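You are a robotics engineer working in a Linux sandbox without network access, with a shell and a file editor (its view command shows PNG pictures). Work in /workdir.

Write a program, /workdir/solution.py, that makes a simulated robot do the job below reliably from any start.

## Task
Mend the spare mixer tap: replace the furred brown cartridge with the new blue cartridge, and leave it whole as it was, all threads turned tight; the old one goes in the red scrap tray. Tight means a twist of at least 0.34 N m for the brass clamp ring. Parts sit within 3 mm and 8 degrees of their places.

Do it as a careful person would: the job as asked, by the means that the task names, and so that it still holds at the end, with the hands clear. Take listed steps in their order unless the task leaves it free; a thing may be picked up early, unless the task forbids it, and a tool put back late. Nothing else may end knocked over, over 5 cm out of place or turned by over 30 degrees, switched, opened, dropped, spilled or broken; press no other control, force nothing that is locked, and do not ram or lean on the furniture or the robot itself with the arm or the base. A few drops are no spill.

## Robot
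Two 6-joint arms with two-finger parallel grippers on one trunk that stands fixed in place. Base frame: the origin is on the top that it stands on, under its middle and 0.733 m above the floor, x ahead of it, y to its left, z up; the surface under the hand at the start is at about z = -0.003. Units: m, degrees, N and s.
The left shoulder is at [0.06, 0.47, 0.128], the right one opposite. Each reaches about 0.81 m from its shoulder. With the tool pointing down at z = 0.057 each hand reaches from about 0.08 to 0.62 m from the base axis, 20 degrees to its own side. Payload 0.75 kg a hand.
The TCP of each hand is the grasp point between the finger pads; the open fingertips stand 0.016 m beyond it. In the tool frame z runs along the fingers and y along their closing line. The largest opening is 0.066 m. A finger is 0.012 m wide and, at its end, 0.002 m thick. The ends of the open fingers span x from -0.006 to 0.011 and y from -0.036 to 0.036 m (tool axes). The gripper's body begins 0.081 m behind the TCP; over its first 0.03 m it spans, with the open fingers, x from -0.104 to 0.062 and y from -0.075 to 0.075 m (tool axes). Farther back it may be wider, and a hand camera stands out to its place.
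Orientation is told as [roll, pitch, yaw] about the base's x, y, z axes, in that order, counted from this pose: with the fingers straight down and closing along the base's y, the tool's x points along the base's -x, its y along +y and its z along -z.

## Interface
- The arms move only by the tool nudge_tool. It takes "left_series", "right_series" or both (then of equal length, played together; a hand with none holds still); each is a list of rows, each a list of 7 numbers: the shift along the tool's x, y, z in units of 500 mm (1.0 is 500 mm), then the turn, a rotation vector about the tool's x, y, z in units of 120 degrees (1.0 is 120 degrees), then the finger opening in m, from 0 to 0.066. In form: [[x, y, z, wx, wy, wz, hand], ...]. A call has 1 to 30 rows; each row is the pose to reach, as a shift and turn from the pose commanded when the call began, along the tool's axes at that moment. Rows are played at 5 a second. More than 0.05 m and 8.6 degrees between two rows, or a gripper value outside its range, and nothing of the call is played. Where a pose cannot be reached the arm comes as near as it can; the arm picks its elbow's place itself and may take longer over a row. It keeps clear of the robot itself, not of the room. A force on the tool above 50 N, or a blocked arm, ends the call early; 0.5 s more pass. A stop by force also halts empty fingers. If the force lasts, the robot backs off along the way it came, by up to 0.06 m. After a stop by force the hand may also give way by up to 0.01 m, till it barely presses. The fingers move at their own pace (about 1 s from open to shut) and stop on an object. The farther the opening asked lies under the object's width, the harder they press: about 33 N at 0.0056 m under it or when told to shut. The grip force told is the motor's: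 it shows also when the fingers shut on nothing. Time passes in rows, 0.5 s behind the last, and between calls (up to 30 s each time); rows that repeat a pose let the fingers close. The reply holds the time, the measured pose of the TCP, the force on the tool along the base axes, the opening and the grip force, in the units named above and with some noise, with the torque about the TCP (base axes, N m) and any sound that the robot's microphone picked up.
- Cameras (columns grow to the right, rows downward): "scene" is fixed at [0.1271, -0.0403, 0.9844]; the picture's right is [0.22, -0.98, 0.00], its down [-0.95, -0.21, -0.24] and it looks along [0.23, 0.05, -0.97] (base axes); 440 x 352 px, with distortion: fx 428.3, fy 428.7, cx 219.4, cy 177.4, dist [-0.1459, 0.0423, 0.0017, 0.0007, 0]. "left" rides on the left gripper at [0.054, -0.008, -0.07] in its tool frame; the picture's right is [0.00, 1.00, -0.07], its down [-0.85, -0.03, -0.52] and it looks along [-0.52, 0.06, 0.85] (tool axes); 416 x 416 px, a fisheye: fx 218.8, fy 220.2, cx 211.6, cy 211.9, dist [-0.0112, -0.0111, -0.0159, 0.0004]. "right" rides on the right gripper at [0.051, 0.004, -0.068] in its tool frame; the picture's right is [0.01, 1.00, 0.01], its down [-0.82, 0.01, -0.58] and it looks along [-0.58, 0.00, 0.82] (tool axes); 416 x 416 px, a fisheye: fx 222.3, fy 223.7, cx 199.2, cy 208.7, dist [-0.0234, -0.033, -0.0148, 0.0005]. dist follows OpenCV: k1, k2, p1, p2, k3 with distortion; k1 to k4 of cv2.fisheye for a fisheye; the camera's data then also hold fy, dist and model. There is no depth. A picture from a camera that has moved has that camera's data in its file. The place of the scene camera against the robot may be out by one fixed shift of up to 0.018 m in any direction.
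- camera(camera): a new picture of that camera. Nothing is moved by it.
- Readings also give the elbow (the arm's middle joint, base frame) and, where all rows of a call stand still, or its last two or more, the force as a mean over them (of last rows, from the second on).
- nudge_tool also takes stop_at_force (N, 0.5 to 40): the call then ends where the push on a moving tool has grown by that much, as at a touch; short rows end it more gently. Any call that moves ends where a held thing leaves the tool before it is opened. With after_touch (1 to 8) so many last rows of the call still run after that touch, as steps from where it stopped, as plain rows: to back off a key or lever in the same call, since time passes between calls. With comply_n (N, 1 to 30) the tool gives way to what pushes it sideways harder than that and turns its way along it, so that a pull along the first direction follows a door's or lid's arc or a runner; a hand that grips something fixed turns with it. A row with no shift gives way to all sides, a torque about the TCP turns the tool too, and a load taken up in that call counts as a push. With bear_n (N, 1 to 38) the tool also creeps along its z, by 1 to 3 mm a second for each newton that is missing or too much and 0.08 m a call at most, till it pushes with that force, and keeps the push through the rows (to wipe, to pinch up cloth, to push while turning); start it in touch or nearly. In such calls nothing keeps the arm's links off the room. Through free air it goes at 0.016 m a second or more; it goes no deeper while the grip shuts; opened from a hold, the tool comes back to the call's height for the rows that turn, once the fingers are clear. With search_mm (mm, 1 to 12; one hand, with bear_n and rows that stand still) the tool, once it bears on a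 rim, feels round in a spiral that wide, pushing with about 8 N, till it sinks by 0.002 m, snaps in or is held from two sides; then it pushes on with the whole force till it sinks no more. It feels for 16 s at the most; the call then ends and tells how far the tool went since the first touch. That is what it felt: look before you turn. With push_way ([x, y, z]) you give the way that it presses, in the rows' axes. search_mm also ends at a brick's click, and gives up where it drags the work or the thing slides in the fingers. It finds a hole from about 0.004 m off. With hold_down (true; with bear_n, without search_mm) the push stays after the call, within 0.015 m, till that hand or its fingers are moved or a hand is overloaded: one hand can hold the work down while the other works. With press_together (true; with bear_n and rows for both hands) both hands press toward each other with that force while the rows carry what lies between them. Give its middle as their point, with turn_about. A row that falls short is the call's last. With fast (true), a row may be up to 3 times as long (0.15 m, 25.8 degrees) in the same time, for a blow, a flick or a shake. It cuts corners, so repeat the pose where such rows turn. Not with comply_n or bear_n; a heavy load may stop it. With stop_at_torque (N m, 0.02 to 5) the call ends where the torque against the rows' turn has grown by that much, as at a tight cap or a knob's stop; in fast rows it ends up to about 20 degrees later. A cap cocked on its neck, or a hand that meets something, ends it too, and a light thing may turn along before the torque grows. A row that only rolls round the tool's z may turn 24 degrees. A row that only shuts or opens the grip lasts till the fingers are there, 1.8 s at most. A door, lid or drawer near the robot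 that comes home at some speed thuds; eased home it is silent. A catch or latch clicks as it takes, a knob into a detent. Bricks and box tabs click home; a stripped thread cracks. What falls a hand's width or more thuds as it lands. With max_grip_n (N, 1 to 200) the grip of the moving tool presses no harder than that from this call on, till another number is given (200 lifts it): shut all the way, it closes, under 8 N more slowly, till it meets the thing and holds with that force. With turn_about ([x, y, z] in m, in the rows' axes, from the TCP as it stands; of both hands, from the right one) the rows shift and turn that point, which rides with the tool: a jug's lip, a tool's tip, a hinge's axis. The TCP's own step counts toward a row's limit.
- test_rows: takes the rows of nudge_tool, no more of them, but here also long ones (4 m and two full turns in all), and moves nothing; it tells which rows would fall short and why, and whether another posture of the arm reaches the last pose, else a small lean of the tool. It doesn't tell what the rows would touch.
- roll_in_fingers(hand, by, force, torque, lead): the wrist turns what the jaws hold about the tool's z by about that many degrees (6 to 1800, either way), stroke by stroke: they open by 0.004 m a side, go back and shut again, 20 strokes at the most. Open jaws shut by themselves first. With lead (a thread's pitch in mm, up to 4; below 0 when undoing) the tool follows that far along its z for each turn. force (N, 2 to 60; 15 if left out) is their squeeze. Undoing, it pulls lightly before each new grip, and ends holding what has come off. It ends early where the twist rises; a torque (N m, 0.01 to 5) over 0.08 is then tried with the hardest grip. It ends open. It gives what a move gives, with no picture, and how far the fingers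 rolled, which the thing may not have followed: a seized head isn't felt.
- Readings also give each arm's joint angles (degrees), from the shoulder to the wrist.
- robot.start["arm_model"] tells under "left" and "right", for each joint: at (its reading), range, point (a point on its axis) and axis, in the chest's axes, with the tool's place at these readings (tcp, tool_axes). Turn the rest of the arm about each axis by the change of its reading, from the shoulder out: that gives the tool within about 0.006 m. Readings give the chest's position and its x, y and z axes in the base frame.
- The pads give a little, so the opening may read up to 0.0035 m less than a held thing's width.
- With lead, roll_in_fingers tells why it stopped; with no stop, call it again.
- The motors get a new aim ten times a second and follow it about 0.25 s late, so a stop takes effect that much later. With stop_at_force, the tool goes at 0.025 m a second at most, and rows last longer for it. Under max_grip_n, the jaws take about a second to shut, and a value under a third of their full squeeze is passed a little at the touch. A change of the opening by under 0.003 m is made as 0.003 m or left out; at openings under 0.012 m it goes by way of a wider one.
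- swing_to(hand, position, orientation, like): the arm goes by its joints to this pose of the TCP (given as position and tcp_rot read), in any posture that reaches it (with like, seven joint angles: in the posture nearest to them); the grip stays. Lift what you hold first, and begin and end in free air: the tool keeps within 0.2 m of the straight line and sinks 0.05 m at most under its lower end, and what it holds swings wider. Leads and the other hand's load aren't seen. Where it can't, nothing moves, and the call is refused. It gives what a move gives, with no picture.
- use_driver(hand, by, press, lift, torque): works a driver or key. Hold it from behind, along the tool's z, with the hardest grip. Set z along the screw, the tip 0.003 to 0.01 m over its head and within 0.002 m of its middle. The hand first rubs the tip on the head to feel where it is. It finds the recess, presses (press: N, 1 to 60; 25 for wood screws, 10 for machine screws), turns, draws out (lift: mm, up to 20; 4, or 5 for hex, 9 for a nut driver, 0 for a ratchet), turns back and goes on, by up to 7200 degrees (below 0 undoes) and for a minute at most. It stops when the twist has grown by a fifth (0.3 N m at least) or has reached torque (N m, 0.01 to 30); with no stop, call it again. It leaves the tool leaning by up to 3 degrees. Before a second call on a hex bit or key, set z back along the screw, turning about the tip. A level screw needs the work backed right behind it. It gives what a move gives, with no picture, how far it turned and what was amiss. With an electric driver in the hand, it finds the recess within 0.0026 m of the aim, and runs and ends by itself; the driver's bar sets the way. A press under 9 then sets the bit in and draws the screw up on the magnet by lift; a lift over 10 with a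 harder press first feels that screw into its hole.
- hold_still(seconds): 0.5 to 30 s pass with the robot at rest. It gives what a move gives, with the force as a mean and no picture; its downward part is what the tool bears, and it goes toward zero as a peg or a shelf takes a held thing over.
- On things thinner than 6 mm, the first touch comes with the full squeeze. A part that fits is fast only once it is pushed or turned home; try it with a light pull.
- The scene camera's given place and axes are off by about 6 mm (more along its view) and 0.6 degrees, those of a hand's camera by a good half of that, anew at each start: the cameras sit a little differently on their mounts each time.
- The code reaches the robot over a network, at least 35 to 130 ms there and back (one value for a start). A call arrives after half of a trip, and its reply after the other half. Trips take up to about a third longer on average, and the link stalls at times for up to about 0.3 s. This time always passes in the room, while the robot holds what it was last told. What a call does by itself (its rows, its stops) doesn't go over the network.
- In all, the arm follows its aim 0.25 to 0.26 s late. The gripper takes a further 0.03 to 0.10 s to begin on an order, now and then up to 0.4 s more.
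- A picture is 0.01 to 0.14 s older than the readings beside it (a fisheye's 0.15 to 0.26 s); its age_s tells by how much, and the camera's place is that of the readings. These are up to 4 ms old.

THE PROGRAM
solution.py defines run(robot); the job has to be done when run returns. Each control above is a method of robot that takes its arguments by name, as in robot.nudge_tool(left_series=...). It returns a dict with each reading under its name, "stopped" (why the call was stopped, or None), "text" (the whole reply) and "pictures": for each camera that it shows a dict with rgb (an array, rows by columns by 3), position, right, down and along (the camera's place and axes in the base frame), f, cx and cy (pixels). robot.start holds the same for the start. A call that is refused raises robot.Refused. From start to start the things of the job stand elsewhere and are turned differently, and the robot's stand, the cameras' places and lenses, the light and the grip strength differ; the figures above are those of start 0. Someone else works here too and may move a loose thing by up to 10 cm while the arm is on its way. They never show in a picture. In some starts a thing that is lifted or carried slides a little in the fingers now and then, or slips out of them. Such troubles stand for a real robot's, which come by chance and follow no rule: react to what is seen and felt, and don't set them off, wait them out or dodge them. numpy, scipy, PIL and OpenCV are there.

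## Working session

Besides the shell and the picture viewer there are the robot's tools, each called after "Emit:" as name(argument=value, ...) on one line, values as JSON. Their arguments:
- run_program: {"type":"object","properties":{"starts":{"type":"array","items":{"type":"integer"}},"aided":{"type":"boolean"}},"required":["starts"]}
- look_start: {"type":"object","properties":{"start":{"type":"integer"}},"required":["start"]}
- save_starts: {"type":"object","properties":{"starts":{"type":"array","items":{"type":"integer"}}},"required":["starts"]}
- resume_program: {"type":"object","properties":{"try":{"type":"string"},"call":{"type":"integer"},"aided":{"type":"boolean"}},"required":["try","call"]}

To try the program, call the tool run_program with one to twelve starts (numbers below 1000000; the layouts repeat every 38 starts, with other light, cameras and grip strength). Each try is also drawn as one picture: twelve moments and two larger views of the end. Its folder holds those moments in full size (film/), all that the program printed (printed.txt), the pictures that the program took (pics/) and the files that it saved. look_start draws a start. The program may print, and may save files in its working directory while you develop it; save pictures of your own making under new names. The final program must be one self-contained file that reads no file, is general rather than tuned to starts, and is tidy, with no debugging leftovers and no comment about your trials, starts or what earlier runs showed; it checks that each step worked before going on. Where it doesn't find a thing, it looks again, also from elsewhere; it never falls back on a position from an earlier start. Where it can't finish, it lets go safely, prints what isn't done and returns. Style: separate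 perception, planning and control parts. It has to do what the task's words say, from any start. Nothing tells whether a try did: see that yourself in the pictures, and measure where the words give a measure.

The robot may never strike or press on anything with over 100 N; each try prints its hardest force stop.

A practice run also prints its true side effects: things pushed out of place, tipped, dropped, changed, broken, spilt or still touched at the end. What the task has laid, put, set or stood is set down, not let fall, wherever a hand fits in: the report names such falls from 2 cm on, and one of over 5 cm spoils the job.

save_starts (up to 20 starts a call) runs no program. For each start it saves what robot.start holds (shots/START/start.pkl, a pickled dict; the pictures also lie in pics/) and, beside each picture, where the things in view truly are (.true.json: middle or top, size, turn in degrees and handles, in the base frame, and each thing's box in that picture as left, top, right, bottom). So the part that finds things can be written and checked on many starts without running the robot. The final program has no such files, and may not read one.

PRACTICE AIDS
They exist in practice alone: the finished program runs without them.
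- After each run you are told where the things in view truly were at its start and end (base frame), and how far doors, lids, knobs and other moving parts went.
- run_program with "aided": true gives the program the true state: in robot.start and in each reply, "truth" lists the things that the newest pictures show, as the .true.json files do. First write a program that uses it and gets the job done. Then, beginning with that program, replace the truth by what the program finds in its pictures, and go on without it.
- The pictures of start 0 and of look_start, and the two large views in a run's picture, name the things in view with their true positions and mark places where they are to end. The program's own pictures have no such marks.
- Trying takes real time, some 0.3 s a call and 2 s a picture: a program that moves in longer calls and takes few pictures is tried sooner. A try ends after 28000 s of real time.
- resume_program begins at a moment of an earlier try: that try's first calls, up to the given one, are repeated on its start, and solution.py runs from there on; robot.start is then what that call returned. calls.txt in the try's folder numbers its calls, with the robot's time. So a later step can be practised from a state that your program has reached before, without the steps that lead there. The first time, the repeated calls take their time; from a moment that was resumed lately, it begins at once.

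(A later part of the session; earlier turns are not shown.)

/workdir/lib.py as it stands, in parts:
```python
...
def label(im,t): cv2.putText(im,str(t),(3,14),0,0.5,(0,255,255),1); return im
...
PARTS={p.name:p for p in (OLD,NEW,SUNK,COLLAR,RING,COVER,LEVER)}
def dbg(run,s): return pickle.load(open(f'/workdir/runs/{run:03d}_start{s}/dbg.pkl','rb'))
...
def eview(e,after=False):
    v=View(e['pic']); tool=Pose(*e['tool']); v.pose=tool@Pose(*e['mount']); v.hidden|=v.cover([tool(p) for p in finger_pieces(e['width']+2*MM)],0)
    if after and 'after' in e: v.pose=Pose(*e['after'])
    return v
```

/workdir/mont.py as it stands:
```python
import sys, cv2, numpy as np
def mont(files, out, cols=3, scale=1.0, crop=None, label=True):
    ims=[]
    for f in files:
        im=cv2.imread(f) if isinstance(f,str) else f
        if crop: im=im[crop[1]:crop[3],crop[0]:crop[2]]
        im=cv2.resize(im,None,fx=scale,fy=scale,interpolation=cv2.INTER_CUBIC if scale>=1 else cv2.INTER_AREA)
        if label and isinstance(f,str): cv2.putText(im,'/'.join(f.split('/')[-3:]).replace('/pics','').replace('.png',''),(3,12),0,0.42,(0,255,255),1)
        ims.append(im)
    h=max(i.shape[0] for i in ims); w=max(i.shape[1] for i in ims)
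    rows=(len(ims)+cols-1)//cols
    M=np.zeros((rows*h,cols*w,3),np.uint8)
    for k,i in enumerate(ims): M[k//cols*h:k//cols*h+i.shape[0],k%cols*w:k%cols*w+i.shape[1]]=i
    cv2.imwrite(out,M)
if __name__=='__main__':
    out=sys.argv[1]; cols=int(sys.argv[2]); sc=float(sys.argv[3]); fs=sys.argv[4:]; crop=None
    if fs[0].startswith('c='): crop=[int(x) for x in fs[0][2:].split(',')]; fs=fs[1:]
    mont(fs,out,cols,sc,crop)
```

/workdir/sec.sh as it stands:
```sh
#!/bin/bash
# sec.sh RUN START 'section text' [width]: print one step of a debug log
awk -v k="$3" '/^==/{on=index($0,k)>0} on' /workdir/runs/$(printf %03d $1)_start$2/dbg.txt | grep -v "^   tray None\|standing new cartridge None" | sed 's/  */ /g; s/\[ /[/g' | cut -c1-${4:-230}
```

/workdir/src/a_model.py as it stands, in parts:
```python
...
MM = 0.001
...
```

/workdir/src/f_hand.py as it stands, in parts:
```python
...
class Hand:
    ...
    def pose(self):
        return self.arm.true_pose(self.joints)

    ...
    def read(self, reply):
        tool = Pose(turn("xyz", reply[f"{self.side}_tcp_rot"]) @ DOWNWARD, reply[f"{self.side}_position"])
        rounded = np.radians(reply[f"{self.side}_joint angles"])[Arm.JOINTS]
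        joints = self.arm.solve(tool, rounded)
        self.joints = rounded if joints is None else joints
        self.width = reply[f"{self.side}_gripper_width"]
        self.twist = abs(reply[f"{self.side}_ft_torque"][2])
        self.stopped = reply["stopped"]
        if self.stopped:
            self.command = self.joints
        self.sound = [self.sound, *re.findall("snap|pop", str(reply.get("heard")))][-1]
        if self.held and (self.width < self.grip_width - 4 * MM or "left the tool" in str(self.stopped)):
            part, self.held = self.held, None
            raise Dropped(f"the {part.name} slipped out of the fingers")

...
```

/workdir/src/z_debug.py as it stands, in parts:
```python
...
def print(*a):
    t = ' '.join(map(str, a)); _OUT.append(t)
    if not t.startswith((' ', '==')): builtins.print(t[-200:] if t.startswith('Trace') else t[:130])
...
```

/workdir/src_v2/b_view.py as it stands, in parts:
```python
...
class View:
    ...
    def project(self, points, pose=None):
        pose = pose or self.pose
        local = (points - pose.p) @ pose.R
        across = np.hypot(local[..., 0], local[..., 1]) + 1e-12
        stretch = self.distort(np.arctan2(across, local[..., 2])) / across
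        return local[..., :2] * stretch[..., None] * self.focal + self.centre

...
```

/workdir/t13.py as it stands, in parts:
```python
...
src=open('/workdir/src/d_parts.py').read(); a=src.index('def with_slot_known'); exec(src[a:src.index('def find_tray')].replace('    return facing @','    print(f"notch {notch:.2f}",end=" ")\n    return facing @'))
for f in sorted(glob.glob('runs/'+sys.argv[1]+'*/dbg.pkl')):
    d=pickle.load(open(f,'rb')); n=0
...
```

```bash
cd /workdir && grep '^ X' runs/037*/dbg.txt | sed 's/  */ /g; s/runs.037_start//; s/.dbg.txt: X//; s/TRUE //g' | sort -k2,2
```

```text
14 clamp ring [ 0.9 -96.5 163.1] y-166 t1 -> [-33.9 -32.1 22.5] y76 t90 [0.048, 0.048, 0.024]
15 clamp ring [-20.4 -57. 164.1] y89 t1 -> [-57. -49.3 11.6] y-103 t180 [0.047, 0.047, 0.023]
16 clamp ring [ 54.7 92. 170.1] y72 t2 -> [77.2 95.4 0.5] y76 t0 [0.044, 0.044, 0.021]
17 clamp ring [ 32. 76.4 164.6] y-33 t1 -> [36.8 71. 11.7] y-41 t0 [0.046, 0.046, 0.023]
18 clamp ring [-42.2 -75.1 165.1] y-75 t1 -> [ -52.4 -151.4 0.5] y-115 t180 [0.047, 0.047, 0.023]
19 clamp ring [ -8.9 -45.1 164.3] y69 t1 -> [ -88.5 -157.8 0.5] y49 t0 [0.047, 0.047, 0.023]
21 clamp ring [-11.2 -48.3 164.5] y-66 t1 -> [-10.2 -58.4 11.5] y-138 t180 [0.047, 0.047, 0.023]
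14 cover [ 6.5 -26.4 163.1] y-0 t1 -> [ 21.8 -107.4 8.8] y-32 t22 [0.055, 0.055, 0.036]
15 cover [ 8.5 -58.4 164.1] y-0 t1 -> [ 3.5 -77. 11.6] y-0 t0 [0.053, 0.053, 0.035]
16 cover [-17.3 22.3 164.7] y0 t0 -> [ -734.8 -2276. -787.6] y176 t90 [0.05, 0.05, 0.033]
17 cover [ 1.1 32. 164.6] y-0 t1 -> [ 18. 101.6 12.7] y167 t131 [0.053, 0.053, 0.035]
18 cover [ 8.7 -20. 163.6] y-1 t0 -> [ 19.6 -102.3 9. ] y-177 t90 [0.054, 0.054, 0.036]
19 cover [-30.2 -65.8 164.3] y-1 t0 -> [-30.3 -54.4 12.6] y-1 t0 [0.054, 0.054, 0.035]
21 cover [-44.9 -81.9 165.5] y0 t1 -> [-109.3 -44. 7.5] y50 t159 [0.054, 0.054, 0.035]
14 lever [-11.6 -17.9 165.1] y-0 t2 -> [-59.6 -56.4 10.7] y117 t8 [0.043, 0.107, 0.032]
15 lever [-38.5 -81.9 167.1] y-1 t2 -> [ -19.6 -178.2 0.5] y-9 t90 [0.042, 0.104, 0.031]
16 lever [-12.4 31.7 172.2] y0 t2 -> [-151.2 253.5 -2.7] y-149 t176 [0.039, 0.097, 0.029]
17 lever [-24.5 75.9 165.7] y-0 t1 -> [ -8. 199. -2.5] y99 t176 [0.041, 0.103, 0.031]
18 lever [ 0.3 -92.5 166.6] y-1 t2 -> [ -71.1 -228.1 -3. ] y-138 t176 [0.042, 0.105, 0.032]
19 lever [-58.5 -89.2 168.3] y-16 t2 -> [ -60. -217.5 0.5] y33 t0 [0.042, 0.104, 0.031]
21 lever [ 15.8 -99.1 166.5] y0 t3 -> [ 6.5 -103.2 0.5] y-2 t0 [0.042, 0.105, 0.031]
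14 new cartridge [-19.5 74.7 114.8] y77 t9 -> [29.3 34. -7.3] y146 t90 [0.031, 0.031, 0.069]
15 new cartridge [-29.8 83.5 112.1] y-12 t8 -> [-27.1 128.8 -19.2] y-91 t90 [0.03, 0.03, 0.066]
16 new cartridge [ 29.5 83.1 117.7] y-44 t9 -> [ 0.6 139.4 -18.4] y-55 t90 [0.028, 0.028, 0.062]
17 new cartridge [ 3.5 20.7 118.3] y-42 t9 -> [ 46.9 127.6 -10.2] y-167 t123 [0.029, 0.029, 0.066]
18 new cartridge [ -6. 21.2 116.2] y-74 t8 -> [ 28.4 122. -18.5] y-101 t90 [0.03, 0.03, 0.067]
19 new cartridge [ -4.5 37.7 116.1] y-78 t8 -> [ 2.4 130.6 -18.6] y51 t90 [0.03, 0.03, 0.067]
21 new cartridge [-17.8 89.2 117.5] y95 t9 -> [-22.7 128.9 -18.5] y97 t90 [0.03, 0.03, 0.067]
14 old cartridge [ 3.9 -20.4 115.7] y-0 t0 -> [ 26.4 -77.3 -7.3] y-73 t90 [0.031, 0.031, 0.069]
15 old cartridge [-10.6 -55.4 119.1] y-0 t11 -> [ 44. -42.9 -7.1] y15 t90 [0.03, 0.03, 0.066]
16 old cartridge [ 5. -80.9 118.8] y1 t9 -> [ 86.4 -123.4 -18.4] y-173 t90 [0.028, 0.028, 0.062]
17 old cartridge [-10.8 -77.6 120.3] y-0 t10 -> [ 42.9 -162.1 -18.3] y-174 t90 [0.029, 0.029, 0.066]
18 old cartridge [-46.3 -83.5 120.2] y-1 t1 -> [ -43. -126. -18.5] y107 t90 [0.03, 0.03, 0.067]
19 old cartridge [-35.4 -84.1 117.1] y-0 t10 -> [ -63.8 -145.5 -18.6] y-69 t90 [0.03, 0.03, 0.067]
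21 old cartridge [-16.5 -50.7 118.5] y1 t10 -> [ 67.1 -106.8 -18.5] y173 t90 [0.03, 0.03, 0.067]
```

```bash
cd /workdir && cat > drops.py <<'E'
from lib import *
for f in sorted(glob.glob('runs/'+sys.argv[1]+'*/dbg.pkl')):
    try: d=pickle.load(open(f,'rb'))
    except Exception: continue
    txt=open(f.replace('.pkl','.txt')).read()
    tm={int(l.split()[0]):float(l.split()[1]) for l in open(f.replace('dbg.pkl','calls.txt')) if l.split()[0].isdigit()}
    for m in re.finditer(r'!! call (\d+) .*(left the tool|thud).*',txt):
        n=int(m[1]); C=[c for c in d['calls'] if n-7<=c['n']<=n and 'tip' in c]
        if not C or not C[-1]['held'] or C[-1]['n']==n and 'left the' not in m[0]: continue
        print(f[5:-8],C[-1]['held'],m[0][8:90]); print('    ',*[f"{tm.get(c['n'])}:{np.round(c['tip']/MM).astype(int)}w{c['w']/MM:.0f}" for c in C[-5:]], re.findall('DROP.*',txt)[:1])
E
python drops.py '0[23]'; ./sec.sh 37 20 'take off the lever' 200 | sed -n '7,16p'
```

```text
 grip lever True w41.8 ratio 0.981 [2.6 -0. 18.2] TRUE [0.1 0.2 120.3] y-0 t0
 !! call 81 t=174.3 pop 
 slide c81 True n6 r0.52 to 125 xs[0. 0.2] dev1.4 el-0.6: 120.0/-3.0 120.0/-3.3 120.0/-3.7 120.0/-4.0 131.6/-3.4 F[-0.5, 0.0, -10.4]
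 slide c85 False n4 r0.52 to 148 xs[0. 0.2] dev0.9 el-0.5: 132.8/-2.6 132.8/-3.0 133.5/-3.3 136.6/-3.4 F[0.2, 0.0, -10.8]
 !! call 86 t=178.4 stopped (left hand): the held thing left the tool; the commanded pose is now the measured one
DROP lever at [2.3 -1.1 141.3] y-0.0 t2.6 
Note: lever dropped.
 !! call 87 t=179.2 thud 
 look#13 c94 l d[-0.7 -0.3 0.2][0. 0.1 -0.1] tap[-0. -0.2]-0.0 [114 76]/[126 76] 
 slide c103 True n6 r0.52 to 157 xs[0. 0.1] dev1.4 el-0.3: 175.4/0.0 168.1/-0.2 163.0/-0.3 160.1/0.0 156.8/-0.2 F[2.0, -2.5, 6.9]Traceback (most recent call last):
  File "/workdir/drops.py", line 5, in <module>
    txt=open(f.replace('.pkl','.txt')).read()
        ~~~~^^^^^^^^^^^^^^^^^^^^^^^^^^
FileNotFoundError: [Errno 2] No such file or directory: 'runs/024_start0/dbg.txt'
```

```bash
cd /workdir && sed -i "s/    try: d=pickle.load(open(f,'rb'))/    try: d=pickle.load(open(f,'rb')); open(f.replace('.pkl','.txt'))/" drops.py && python drops.py '0[23]'; cat runs/037_start20/calls.txt | sed -n '84,88p'; ls runs/037_start20/pics | sed -n '23,30p'; grep -h -i -A2 "fall\|drop\|slip\|slid" runs/037_start20/*.txt | grep -v "^ \|^--" | head -5; ls runs/037_start20
```

```text
028_start0 lever 92 t=150.3 thud stopped in row 10 (left hand): the held thing left the tool; the c
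     142.7:[375  44 162]w42 143.5:[376  43 170]w42 144.3:[377  44 171]w42 145.1:[377  44 173]w42 146.1:[377  44 174]w42 []
028_start30 clamp ring 335 t=363.1  stopped (right hand): the held thing left the tool; the commanded pos
     359.8:[ 346 -129  149]w48 360.6:[ 346 -129  154]w48 361.4:[ 346 -129  158]w48 362.1:[ 346 -129  165]w48 363.1:[ 347 -129  169]w37 []
029_start4 lever 80 t=131.1  stopped (right hand): the held thing left the tool; the commanded pose
     127.1:[308 -14 148]w44 127.9:[308 -15 149]w44 128.7:[309 -13 157]w44 129.4:[309 -13 157]w44 130.2:[307 -15 164]w45 ['DROP lever at [  0.6  -1.  150.8] y0.2 t3.6 TRUE [-54.7 158.4  -0. ] y44 t0']
029_start8 clamp ring 336 t=400.4  stopped (right hand): the held thing left the tool; the commanded pos
     396.1:[295 -48 106]w47 397.0:[295 -47 111]w47 397.8:[295 -48 113]w47 398.7:[296 -48 118]w47 399.6:[295 -47 125]w48 ['DROP clamp ring at [  2.6   0.7 121.7] y-120.5 t2.5 TRUE [-0.6  0.1 87.8] y-80 t0']
034_start10 old cartridge 501 t=493.2  stopped (right hand): the held thing left the tool; the commanded pos
     490.8:[357 -23  78]w30 491.6:[357 -23  78]w30 492.5:[359 -21  87]w31 ['DROP old cartridge at [ 2.9  2.9 88.9] y-0.0 t2.3 ']
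037_start20 lever 86 t=178.4  stopped (left hand): the held thing left the tool; the commanded pose 
     174.3:[341  32 136]w42 175.1:[342  32 137]w42 175.9:[341  32 137]w42 176.7:[341  32 138]w42 177.5:[342  32 141]w42 ['DROP lever at [  2.3  -1.1 141.3] y-0.0 t2.6 ']
84 176.7 s swing_to
85 177.5 s swing_to
86 178.4 s swing_to
87 179.2 s swing_to
88 181.6 s nudge_tool
052_right.json
052_right.png
056_right.json
056_right.png
069_left.json
069_left.png
081_left.json
081_left.png
DROP lever at [  2.3  -1.1 141.3] y-0.0 t2.6 
Note: lever dropped.
Stopped because the lever could not be brought to its place. Not done: take off the lever, take off the cover, undo the clamp ring, lay the clamp ring aside, put the old cartridge in the tray, put in the new cartridge, turn the new cartridge onto its key, put on the clamp ring, tighten the clamp ring, put on the cover, put on the lever, take the hands away.
DROP lever at [  2.3  -1.1 141.3] y-0.0 t2.6 
Note: lever dropped.
calls.txt
dbg.pkl
dbg.txt
film
film.png
pics
printed.txt
solution.py
```

```bash
cd /workdir && cat > dropset.py <<'E'
from lib import *
KEY={'old cartridge': 'brown', 'new cartridge': 'new blue', 'clamp ring': 'ring', 'cover': 'cover', 'lever': 'lever'}
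def cases(run=37):
    for f in sorted(glob.glob(f'runs/{run:03d}*/dbg.pkl')):
        d=pickle.load(open(f,'rb')); L=d['log']; s=int(f.split('start')[1].split('/')[0])
        for name in KEY:
            idx=[i for i,e in enumerate(L) if e.get('held')==name]
            if not idx or idx[-1]+2>=len(L) or s==20: continue
            es=L[idx[-1]+1:idx[-1]+3]; t=next((t for e in es for n,t in e['truth'].items() if KEY[name] in n),None)
            if t and t['centre'][2]>-0.1: yield s,PARTS[name],es,t
def crop(v,c,size=190,span=0.13):
    uv=v.project(np.array(c)); K=size/span*np.linalg.norm(c-v.pose.p)/220
    M=np.array([[K,0,size/2-K*uv[0]],[0,K,size/2-K*uv[1]]])
    return cv2.warpAffine(v.rgb[...,::-1].astype(np.uint8),M,(size,size),flags=cv2.INTER_CUBIC),M
if __name__=='__main__':
    ims=[]
    for s,part,es,t in sorted(cases(),key=lambda c:c[1].name):
        v=max((eview(e,True) for e in es),key=lambda v:-v.project(np.array(t['centre']))[1])
        ims.append(label(crop(v,t['centre'])[0],f"{s} t{t['tilt']}"))
    mont(ims,'v/drops.png',7)
E
python dropset.py
```

```text
(no output)
```

View /workdir/v/drops.png

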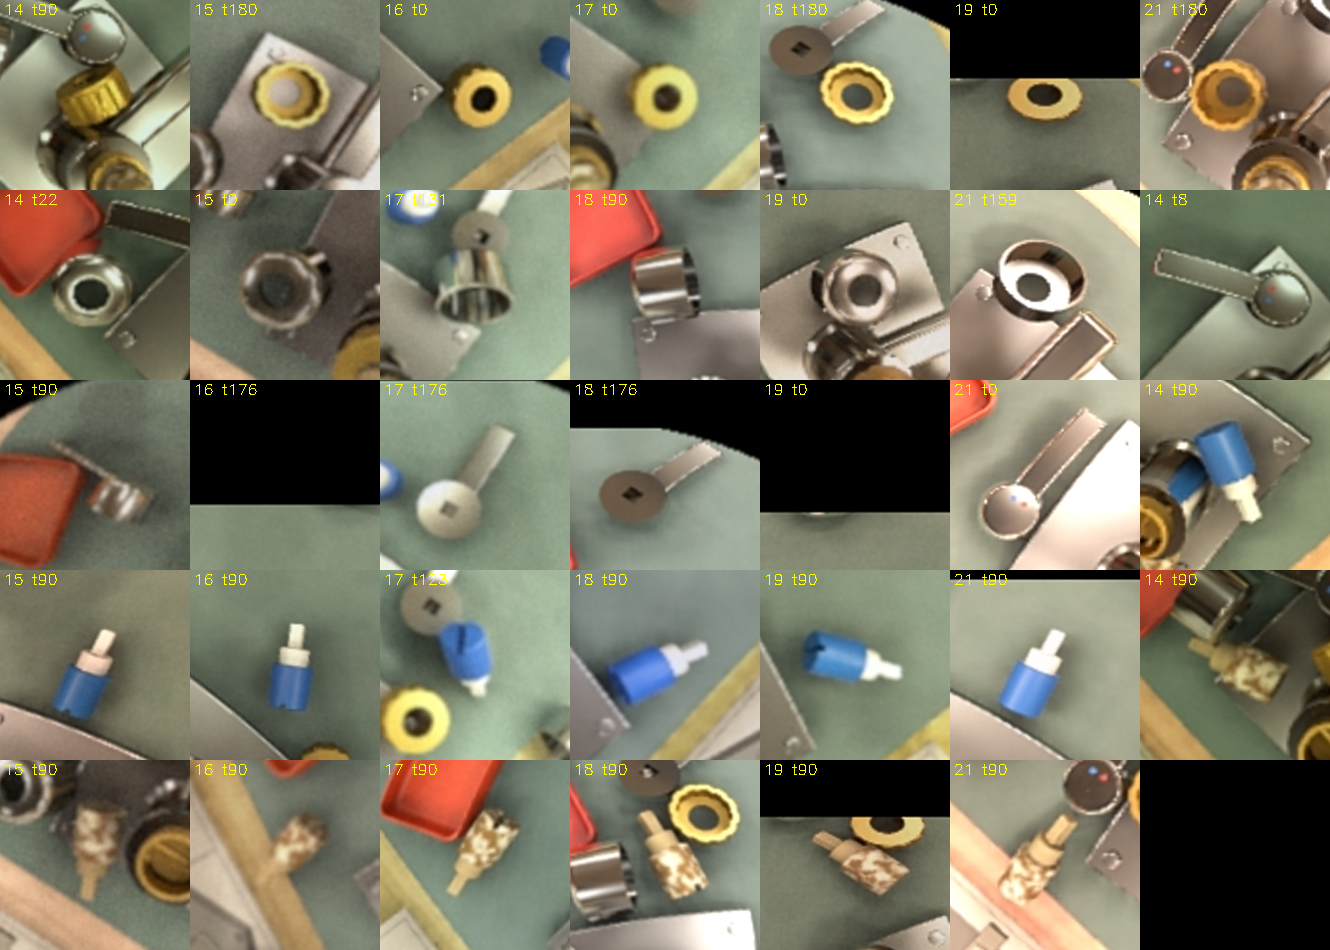

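```bash
cd /workdir && ls runs | tail -3 && wc -l src/*.py && sed -n '/def inspect/,/def set_down/p' src/g_job.py
```

```text
037_start19
037_start20
037_start21
  253 src/a_model.py
  145 src/b_view.py
  231 src/c_scene.py
  162 src/d_parts.py
  139 src/e_plan.py
  205 src/f_hand.py
  428 src/g_job.py
  158 src/z_debug.py
 1721 total
    def inspect(self, hand, part, expected=Pose(p=2 * MM * UP)):
        """The pose in which a part on the tap is seen, counted from its seat, or None."""
        scene = self.scene
        seat, twist = scene.on_axis(part.seat), {LEVER: 5, SUNK: 12}.get(part, 0)
        doubt = (0.7, 0.7, 5, 1.5, 1.5, twist) if part is SUNK else (0.5, 0.5, 3, 0.7, 0.7, twist)
        pose, share = fit_outline(self.look(hand), part, scene.scale, seat @ expected, doubt)
        return seat.inverse @ pose if share > JUST_SEEN else None

    # ---- Taking and setting down

    def reach_round(self, hand, part, height, yaw, lean=0):
        """Bring the open fingers down on both sides of a part on the tap; tells whether they got there."""
        def goal():
            return grasp_pose(self.scene, part, self.scene.on_axis(height).p, yaw, lean)

        hand.set_fingers(FULL_OPENING)
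        self.line_up(hand, goal)
        for above in (part.height - part.tips + 6 * MM, 0):
            if not hand.slide(goal().raised(above * self.scene.scale), 5 * MM, force=8):
                return False
            self.look(hand)
            hand.settle(goal(), 0.6 * MM)
        return True

    def lift_off(self, hand):
        """Draw the held part gently up off the tap; tells whether it came."""
        start = hand.pose
        if not hand.slide(start.raised(hand.held.entry - hand.held.seat), 3 * MM, force=7):
            return False
        self.scene.fitted.remove(hand.held)
        hand.slide(self.lifted(hand, hand.pose), 5 * MM, force=15)
        self.look(hand)
        return True

    def take_from_tap(self, hand, part):
        """Work a part loose by short hard pulls, with a fresh grip for each, and lift it off."""
        scene, place = self.scene, Pose()
        yaw, lean = tap_grasp(scene, hand.arm, part)
        height = part.seat
        for _ in range(8 if self.reach_round(hand, part, height, yaw, lean) else 0):
            if part is OLD:
                place = self.inspect(hand, SUNK, place) or place
            if hand.grip(part, scene.on_axis(part.seat) @ place, scene.scale):
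                hand.slide(hand.pose.raised(5 * MM), 3 * MM, force=45)
                if self.lift_off(hand):
                    return
                hand.press(1)
            else:
                height += 2.5 * MM
            hand.set_fingers(FULL_OPENING)
            self.look(hand)
            hand.home_in(grasp_pose(scene, part, scene.on_axis(height).p, yaw, lean))
        self.let_go(hand, part)

    def seek(self, hand, part):
        """Find a part on the board, looking first where it was last seen."""
        scene = self.scene
        places = [scene.loose[part].p] if part in scene.loose else []
        places += list(scene.board([[x, hand.outward * y, 0] for x, y in ((0, 0.18), (-0.1, 0.14), (-0.05, 0))]))
        for place in places:
            self.go_over(hand, viewpoint(hand.arm, place, travel_level(scene) - scene.level + 16 * MM))
            view = self.look(hand)
            self.update_loose_things(view)
            pose = find_standing(scene, view, part)
            if pose:
                scene.loose[part] = pose
                return
        raise Failure(f"the {part.name} was not found")

    def take_from_board(self, hand, part):
        scene = self.scene

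        def goal():
            return grasp_pose(scene, part, scene.loose[part].p, yaw, lean)

        def still_there():
            view = self.look(hand)
            pose = find_standing(scene, view, part)
            if pose is None or flat_length(pose.p - scene.loose[part].p) > 15 * MM:
                return False
            scene.loose[part] = with_slot_known(view, scene.scale, pose) if part is NEW else pose
            return True

        hand.set_fingers(opening_for(scene, part))
        self.seek(hand, part)
        for _ in range(2):
            yaw, lean = board_grasp(scene, hand.arm, part, tap_grasp(scene, hand.arm, part)[1])
            if flat_length(goal().p - hand.pose.p) > 15 * MM or abs(wrap(yaw - hand.pose.yaw)) > 6:
                self.go_over(hand, goal())
                hand.move(hand.over(goal(), (part.height - part.tips) * scene.scale + 15 * MM))
            if not still_there():
                return
        hand.settle(goal(), 1 * MM)
        if not (hand.slide(goal(), 5 * MM, force=8) and still_there()):
            return
        hand.home_in(goal())
        if hand.grip(part, scene.loose[part], scene.scale):
            del scene.loose[part]
        else:
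            self.let_go(hand, part)

    def set_down(self, hand, place):
```

```bash
cd /workdir && ls && wc -l src/*.py && cat src/a_model.py src/b_view.py
```

```text
dev
drops.py
dropset.py
ed.py
lib.py
lv.py
mk.sh
mont.py
pics
plot.py
rs.py
runs
sec.sh
shots
shp.py
solution.py
src
src_v1
src_v2
start0
t1.py
t10.py
t11.py
t12.py
t13.py
t2.py
t3.py
t4.py
t5.py
t6.py
t7.py
t8.py
t9.py
tl.py
v
  253 src/a_model.py
  145 src/b_view.py
  231 src/c_scene.py
  162 src/d_parts.py
  139 src/e_plan.py
  205 src/f_hand.py
  428 src/g_job.py
  158 src/z_debug.py
 1721 total
"""Replace the cartridge of a mixer tap with a two-armed robot.

The lever, the cover and the clamp ring come off and wait on the work board, the old cartridge
goes into the scrap tray, the new one is keyed into the bore, and the tap is put together again.

The arms' own readings are coarse, so each hand camera is placed against the edges of the board
and of the tap's base plate, and a held part is measured in the fingers before it is fitted.

Sections: geometry, models, perception, planning, control, job.
Lengths are in metres and angles in degrees, but for joint angles and rotation vectors (radians).
"""
import itertools
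import re
from dataclasses import dataclass, field, replace

import cv2
import numpy as np
from scipy import ndimage
from scipy.optimize import least_squares
from scipy.spatial import cKDTree
from scipy.spatial.transform import Rotation

MM = 0.001
UP = np.array([0.0, 0.0, 1.0])
DOWNWARD = np.diag([-1.0, 1.0, -1.0])


class Failure(Exception):
    """A step could not be done."""


class Dropped(Failure):
    """A part has left the fingers."""


# ======================================================================================
# Geometry
# ======================================================================================

def turn(axes, degrees):
    return Rotation.from_euler(axes, degrees, degrees=True).as_matrix()


def rotvec(matrix):
    return Rotation.from_matrix(matrix).as_rotvec()


def unit(vectors):
    return vectors / (np.linalg.norm(vectors, axis=-1, keepdims=True) + 1e-12)


def wrap(degrees, period=360):
    return (degrees + period / 2) % period - period / 2


def flat_length(vectors):
    return np.linalg.norm(np.asarray(vectors)[..., :2], axis=-1)


def flat_grid(xs, ys, z=0.0):
    x, y = np.meshgrid(xs, ys, indexing="ij")
    return np.stack([x, y, np.full_like(x, z)], -1)


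class Pose:
    """A rigid placement with axes R and origin p; calling it maps points out of its frame."""

    def __init__(self, R=np.eye(3), p=(0, 0, 0)):
        self.R = np.array(R, float)
        self.p = np.array(p, float)

    def __call__(self, points):
        return np.asarray(points, float) @ self.R.T + self.p

    def __matmul__(self, other):
        return Pose(self.R @ other.R, self(other.p))

    def moved(self, shift=(0, 0, 0), rotation=(0, 0, 0)):
        return Pose(Rotation.from_rotvec(rotation).as_matrix() @ self.R, self.p + shift)

    def raised(self, height):
        return self.moved(height * UP)

    def gap(self, other):
        """The shift and the rotation that lead to another pose."""
        return np.r_[other.p - self.p, rotvec(other.R @ self.R.T)]

    @property
    def inverse(self):
        return Pose(self.R.T, -self.R.T @ self.p)

    @property
    def yaw(self):
        return np.degrees(np.arctan2(-self.R[0, 1], self.R[1, 1]))

    @property
    def tilt(self):
        return np.degrees(np.arccos(np.clip(self.R[2, 2], -1, 1)))


def upright(position, yaw):
    return Pose(turn("z", yaw), position)


class Arm:
    """An arm's kinematics, with the joint offsets and the shift that pictures have shown."""
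    JOINTS = [0, 1, 3, 4, 5, 6]
    SHOULDER, ELBOW, ROLL = 1, 2, 5

    def __init__(self, start, side):
        model = start["arm_model"][side]
        chest = Pose(np.array(start["chest axes"]).T, start["chest position"])
        self.home = np.radians(model["at"])[self.JOINTS]
        self.limits = np.radians(model["range"])[self.JOINTS].T
        self.points = chest(model["point"])[self.JOINTS]
        self.axes = unit(np.array(model["axis"])[self.JOINTS] @ chest.R.T)
        self.tool = Pose(Rotation.from_matrix(chest.R @ np.array(model["tool_axes"]).T).as_matrix(),
                         chest(model["tcp"]))
        self.errors = np.zeros(9)

    def chain(self, joints):
        """The tool's pose as the robot reads it, and its Jacobian."""
        link, axes, points = Pose(), [], []
        rotations = Rotation.from_rotvec(self.axes * (joints - self.home)[:, None]).as_matrix()
        for rotation, axis, point in zip(rotations, self.axes, self.points):
            axes.append(link.R @ axis)
            points.append(link(point))
            link = link @ Pose(rotation, point - rotation @ point)
        tool = link @ self.tool
        return tool, np.hstack([np.cross(axes, tool.p - points), axes]).T

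    def solve(self, pose, joints):
        """The joints at which the robot reads this pose, or None."""
        for _ in range(40):
            tool, jacobian = self.chain(joints)
            gap = tool.gap(pose)
            if np.abs(gap).max() < 1e-6:
                return joints if np.all(joints == np.clip(joints, *self.limits)) else None
            step = np.linalg.solve(jacobian.T @ jacobian + 1e-6 * np.eye(6), jacobian.T @ gap)
            joints = wrap(joints + step * min(1, 0.3 / np.abs(step).max()), 2 * np.pi)
        return None

    def true_pose(self, joints):
        return self.chain(joints + self.errors[:6])[0].moved(self.errors[6:])

    def joints_for(self, pose, near=np.radians([40, 20, 70, 0, 80, 0])):
        """The joints at which the tool truly has this pose, or None."""
        joints = self.solve(pose.moved(-self.errors[6:]), near)
        return None if joints is None else joints - self.errors[:6]

    def hinged(self, joints, goal, point):
        """Joints with the same elbow bend that bring a point of the tool to its place at the goal.

        The tool takes the goal's axes too, but for a tilt about the shoulder's axis.
        """
        for _ in range(5):
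            tool, jacobian = self.chain(joints + self.errors[:6])
            jacobian[:3] += np.cross(jacobian[3:].T, tool.R @ point).T
            jacobian[:, self.ELBOW] = np.r_[0, 0, 0, jacobian[3:, self.SHOULDER]]
            step = np.linalg.solve(jacobian, np.r_[goal(point) - tool(point) - self.errors[6:], tool.gap(goal)[3:]])
            step[self.ELBOW] = 0
            joints = joints + step
        return joints

    def learn(self, joints, pose):
        """Make the least change of the errors that explains a pose seen at these joints."""
        doubt = np.r_[np.radians([0.3, 0.4, 0.6, 0.6, 0.6, 0.6]), [2 * MM] * 3]
        slopes = np.hstack([self.chain(joints + self.errors[:6])[1], np.eye(6, 3)])
        for _ in range(2):
            self.errors = self.errors + doubt * (np.linalg.pinv(slopes * doubt) @ self.true_pose(joints).gap(pose))

    def bearing(self, point):
        """Level distance and direction of a point from the shoulder."""
        x, y, _ = point - self.points[self.SHOULDER]
        return np.hypot(x, y), np.degrees(np.arctan2(y, x))


# ======================================================================================
# Models: convex pieces at nominal size, listed from the bottom up
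# ======================================================================================

def lathe(*profile, at=(0, 0)):
    """A solid of revolution from (radius, height) pairs in mm."""
    a = np.linspace(0, 2 * np.pi, 48, endpoint=False)
    return MM * np.vstack([np.stack([at[0] + r * np.cos(a), at[1] + r * np.sin(a), 0 * a + z], 1)
                           for r, z in profile])


def block(xs, ys, zs):
    """All combinations of the given coordinates in mm."""
    return MM * np.array(list(itertools.product(xs, ys, zs)), float)


@dataclass(eq=False)
class Part:
    """A part of the tap. Its origin is the middle of its underside."""
    name: str
    pieces: list
    radius: float
    height: float
    seat: float                                  # height of the underside above the board, fitted
    entry: float                                 # the same where the last tight fit begins
    inside: float                                # the same below which it has surely gone in
    tips: float                                  # fingertips above the underside in a grasp
    marks: list = field(default_factory=list)    # flat features on its top


STEM = [lathe((10.4, 33), (10.4, 46)), block((-4.4, 4.4), (-4.4, 4.4), (46, 66.7))]
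STEM_TOP = [block((-4.4, 4.4), (-4.4, 4.4), [66.7])]
CARTRIDGE = [lathe((14.9, 0), (14.9, 33))] + STEM
LEVER_ARM = np.vstack([block([-15], (-8.3, 8.3), (23, 26.7)), block([-83.1], (-8.8, 8.8), (26, 30.2))])

OLD = Part("old cartridge", CARTRIDGE, 15 * MM, 67 * MM,
           seat=70 * MM, entry=90 * MM, inside=85.5 * MM, tips=24 * MM, marks=STEM_TOP)
NEW = replace(OLD, name="new cartridge", tips=20 * MM)
SUNK = replace(OLD, name="cartridge in the bore", pieces=[lathe((14.9, 33))] + STEM, tips=25 * MM)
COLLAR = replace(SUNK, name="cartridge's collar", radius=10.4 * MM, tips=36 * MM)
RING = Part("clamp ring", [lathe((23.2, 0), (23.2, 21)), lathe((22.3, 22.8))], 23.5 * MM, 23 * MM,
            seat=84 * MM, entry=102 * MM, inside=92 * MM, tips=3 * MM, marks=[lathe((11, 22.8))])
COVER = Part("cover", [lathe((27, 0), (27, 27), (25.8, 31), (22, 33.5), (14, 35.5))], 27 * MM, 35.5 * MM,
             seat=78 * MM, entry=107 * MM, inside=84 * MM, tips=5 * MM, marks=[lathe((12, 35.5))])
LEVER = Part("lever", [lathe((20.8, 0), (20.7, 14), (17.6, 26.3)), LEVER_ARM, lathe((17.6, 26.3))],
             21 * MM, 31.5 * MM, seat=120 * MM, entry=137 * MM, inside=126 * MM, tips=3 * MM,
             marks=[lathe((2, 26.9), at=(-7, y)) for y in (-3.9, 3.9)])

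PLATE_SIDES = MM * np.array([54.9, 80, 94.2, 80])     # from the tap's axis along +x, +y, -x, -y
PLATE_TOP = 9.6 * MM
PLATE = block(np.linspace(-95, 55, 5), np.linspace(-80, 80, 5), (0, 10))
TAP_BODY = [lathe((31, 10), (27, 14), (27, 78), (20, 90)), block((-116, -60, 0), (-15, 15), (30, 57))]
SIDE_NORMALS = np.array([[1.0, 0, 0], [0, 1, 0], [-1, 0, 0], [0, -1, 0]])

TRAY_FLOOR = 4 * MM
TRAY_RIM = 22 * MM
RING_TRAVEL = 5 * MM
KEY_HEIGHT = 4 * MM      # a bar in the bore that fits a slot along y in the cartridge's underside

FINGERTIPS = block((0, 10), [0], [16])
PAD_MIDDLE = np.array([2, 0, 8]) * MM
GRIPPER_BODY = [block((-30, 30), (-75, 75), (-81, -111)), block((40, 66), (-20, 20), (-62, -111)),
                block((-104, 0), (-25, 25), (-81, -130))]
FULL_OPENING = 66 * MM
# A finger's silhouette lines in the tool frame, y outward from its pad: start, end, inward, samples.
FINGER_LINES = [((10.3, 2.7, 14.2), (16.36, 15.8, -16), (-1, 0, -0.3), 24),
                ((8.0, 0.02, 16.1), (2.2, -0.09, 15.85), (0, 0, -1), 8),
                ((-0.37, 0.11, 14.2), (-11.32, 3.2, -16), (1, 0, 0), 24)]
# A finger's cross-sections: z, half width, thickness.
FINGER_SECTIONS = [(18, 11, 3), (-10, 16, 14), (-35, 20, 26), (-50, 26, 40), (-80, 30, 50)]


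def finger_pieces(opening):
    half = opening / 2 / MM
    return [np.vstack([block((-x, 0, x), (side * half, side * (half + y)), [z]) for z, x, y in pair])
            for side in (-1, 1) for pair in zip(FINGER_SECTIONS, FINGER_SECTIONS[1:])]


# ======================================================================================
# Perception: pictures
# ======================================================================================

class View:
    """A fisheye picture with the camera's pose as it was read and as it is believed to be."""
    ANGLE_LIMIT = 1.15

    def __init__(self, picture):
        self.rgb = np.asarray(picture["rgb"], np.float32)
        self.focal = np.array([picture["f"], picture["fy"]])
        self.centre = np.array([picture["cx"], picture["cy"]])
        self.lens = np.r_[np.array(picture["dist"])[::-1], 1.0]
        axes = np.array([picture["right"], picture["down"], picture["along"]]).T
        self.read = Pose(Rotation.from_matrix(axes).as_matrix(), picture["position"])
        self.pose = self.read
        rows, columns = np.indices(self.rgb.shape[:2])
        radius = flat_length((np.stack([columns, rows], -1) - self.centre) / self.focal)
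        self.border = radius > self.distort(np.radians(63))
        self.hidden = self.border.copy()
        logs = np.log(cv2.GaussianBlur(self.rgb, (0, 0), 1.0) + 12.0)
        self.tint = np.stack([logs[..., 1] - logs[..., 0], logs[..., 1] - logs[..., 2], logs.mean(-1)], -1)
        self.red = (self.tint[..., 0] < -0.55) & (self.tint[..., 1] < -0.8 * self.tint[..., 0])
        self.blue = self.tint[..., 0] - self.tint[..., 1] > 0.55
        self.off_board = None

    def distort(self, angle):
        inner = np.minimum(angle, self.ANGLE_LIMIT)
        return inner * np.polyval(self.lens, inner * inner) + 0.5 * (angle - inner)

    def project(self, points, pose=None):
        pose = pose or self.pose
        local = (points - pose.p) @ pose.R
        across = np.hypot(local[..., 0], local[..., 1]) + 1e-12
        stretch = self.distort(np.arctan2(across, local[..., 2])) / across
        return local[..., :2] * stretch[..., None] * self.focal + self.centre

    def on_plane(self, pixels, height):
        """Where the rays through these pixels meet a level plane."""
        offsets = (np.asarray(pixels, float) - self.centre) / self.focal
        table = np.linspace(0, self.ANGLE_LIMIT, 400)
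        angle = np.interp(flat_length(offsets), self.distort(table), table)[..., None]
        rays = np.concatenate([unit(offsets) * np.sin(angle), np.cos(angle)], -1) @ self.pose.R.T
        return self.pose.p + rays * (height - self.pose.p[2]) / np.minimum(rays[..., 2:], -0.05)

    def cover(self, pieces, margin=1):
        """Mask of the pixels that convex pieces cover."""
        mask = np.zeros(self.hidden.shape, np.uint8)
        for piece in pieces:
            pixels = np.round(np.clip(self.project(piece), -2000, 2000)).astype(np.int32)
            cv2.fillConvexPoly(mask, cv2.convexHull(pixels), 1)
        return cv2.dilate(mask, np.ones((2 * margin + 1,) * 2, np.uint8)) > 0

    def learn_board_colour(self, points):
        """Set off_board, below 1 where a pixel has the commonest greenish tint among these points."""
        pixels = self.project(points)[None]
        tints = sample(self.tint, pixels)[sample(~self.hidden, pixels) > 0.99]
        tints = tints[(tints[:, 2] > np.log(55)) & (tints[:, 2] < np.log(215))]
        if len(tints) < 20:
            self.off_board = np.full(self.hidden.shape, 9.0)
            return
        spread = np.array([0.03, 0.04, 0.2])
        seeds = tints[::5]
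        density = np.exp(-0.5 * (((seeds[:, None] - tints) / spread) ** 2).sum(-1)).sum(1)
        mode = seeds[np.argmax(density * np.exp(8 * seeds[:, :2].min(1)))]
        for _ in range(4):
            mode = np.average(tints, axis=0, weights=np.exp(-0.5 * (((tints - mode) / spread) ** 2).sum(-1)))
        d = self.tint - mode
        shade = d[..., 2] / np.where(d[..., 2] > 0, 0.4, 0.75)
        self.off_board = np.sqrt((d[..., 0] / 0.075) ** 2 + (d[..., 1] / 0.11) ** 2 + shade ** 2)

    def board_votes(self, points):
        """+1 where the bare board shows at a grid of points, -1 where something else does, else 0."""
        return sample(np.clip((0.9 - self.off_board) / 0.3, -1, 1) * ~self.hidden, self.project(points))


def sample(image, pixels):
    pixels = np.asarray(pixels, np.float32)
    return cv2.remap(np.asarray(image, np.float32), pixels[..., 0], pixels[..., 1], cv2.INTER_LINEAR)


def edge_normals(view, points, tangents, inward, pose=None):
    """Pixels of edge points and their normals in the picture, pointing against `inward`."""
    pixels = view.project(points, pose)
    normals = unit(view.project(points + 1e-4 * tangents, pose) - pixels)[:, ::-1] * [-1, 1]
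    towards = view.project(points + 1e-4 * inward, pose) - pixels
    return pixels, -normals * np.sign((towards * normals).sum(1, keepdims=True))


def find_edges(view, unlike, hidden, pixels, normals, reach):
    """Search along the normals for where a colour ends (`unlike` rises past 1): found, pixels."""
    steps = np.arange(-reach - 5, reach + 5.01, 0.5)
    lines = pixels[:, None] + steps[None, :, None] * normals[:, None]
    along = (normals[:, ::-1] * [-1, 1])[:, None]
    colours = sum(sample(view.rgb, lines + k * along) for k in (-1, 0, 0, 1))
    slope = np.linalg.norm(ndimage.gaussian_filter1d(colours, 1.2, axis=1, order=1), axis=2)
    alike = np.clip((1.1 - sample(unlike, lines)) / 0.5, 0, 1)
    drop = ndimage.correlate1d(alike, np.r_[np.ones(6), np.zeros(5), -np.ones(6)] / 6, axis=1, mode="nearest")
    blocked = ndimage.maximum_filter1d(sample(~hidden, lines) < 0.99, 13, axis=1)
    drop[blocked | (np.abs(steps) > reach)] = -1
    each = np.arange(len(pixels))
    best = np.argmax(drop - 0.15 * (steps / reach) ** 2, axis=1)
    found = drop[each, best] > 0.6
    best = np.argmax(slope * (np.abs(steps - steps[best, None]) <= 2), axis=1).clip(1, len(steps) - 2)
    before, peak, after = (slope[each, best + k] for k in (-1, 0, 1))
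    found &= (peak >= before) & (peak >= after)
    offsets = steps[best] + 0.25 * (before - after) / np.minimum(before - 2 * peak + after, -1e-6)
    return found, pixels + offsets[:, None] * normals


def calibrate_mount(view, mount, opening):
    """Correct the camera's pose on the tool from the outline of the open fingers."""
    points, tangents, inward = [], [], []
    for side, (start, end, way_in, count) in itertools.product((-1, 1), FINGER_LINES):
        start, end = MM * np.array([start, end]) * [1, side, 1] + [0, side * opening / 2, 0]
        points += list(np.linspace(start, end, count))
        tangents += [unit(end - start)] * count
        inward += [way_in] * count
    edges = np.array(points), np.array(tangents), np.array(inward)
    points = edges[0]

    light = cv2.GaussianBlur(view.rgb.max(-1), (0, 0), 0.7)
    logs = np.log(cv2.GaussianBlur(light, (0, 0), 1.0) + 10)
    normals = edge_normals(view, *edges, mount)[1]
    shifts = block(*[range(-10, 11)] * 3)
    pixels, out = view.project(points[::2] - shifts[:, None], mount), 2.5 * normals[::2]
    contrast = np.clip(sample(logs, pixels + out) - sample(logs, pixels - out), -0.3, 0.7).mean(1)
    change = np.r_[shifts[np.argmax(contrast)], np.zeros(4)]

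    inside = view.project(points, mount.moved(change[:3])) - 4 * normals
    dark = np.percentile(sample(light, inside[None]), 70)
    unlike = np.clip((light - dark) / (0.4 * dark + 8), 0, 9)
    for reach in (5, 3):
        pixels, normals = edge_normals(view, *edges, mount.moved(change[:3], change[3:6]))
        found, pixels = find_edges(view, unlike, view.border, pixels, normals, reach)

        def misfit(x):
            gaps = ((view.project(points, mount.moved(x[:3], x[3:6])) - pixels) * normals).sum(1)
            return np.r_[gaps[found] + x[6], 75 * x[:3], 67 * reach * x[3:6], reach * x[6]]

        change = least_squares(misfit, change, loss="soft_l1", f_scale=reach / 10,
                               x_scale=[MM] * 3 + [0.005] * 3 + [0.3]).x
    return mount.moved(change[:3], change[3:6])
```

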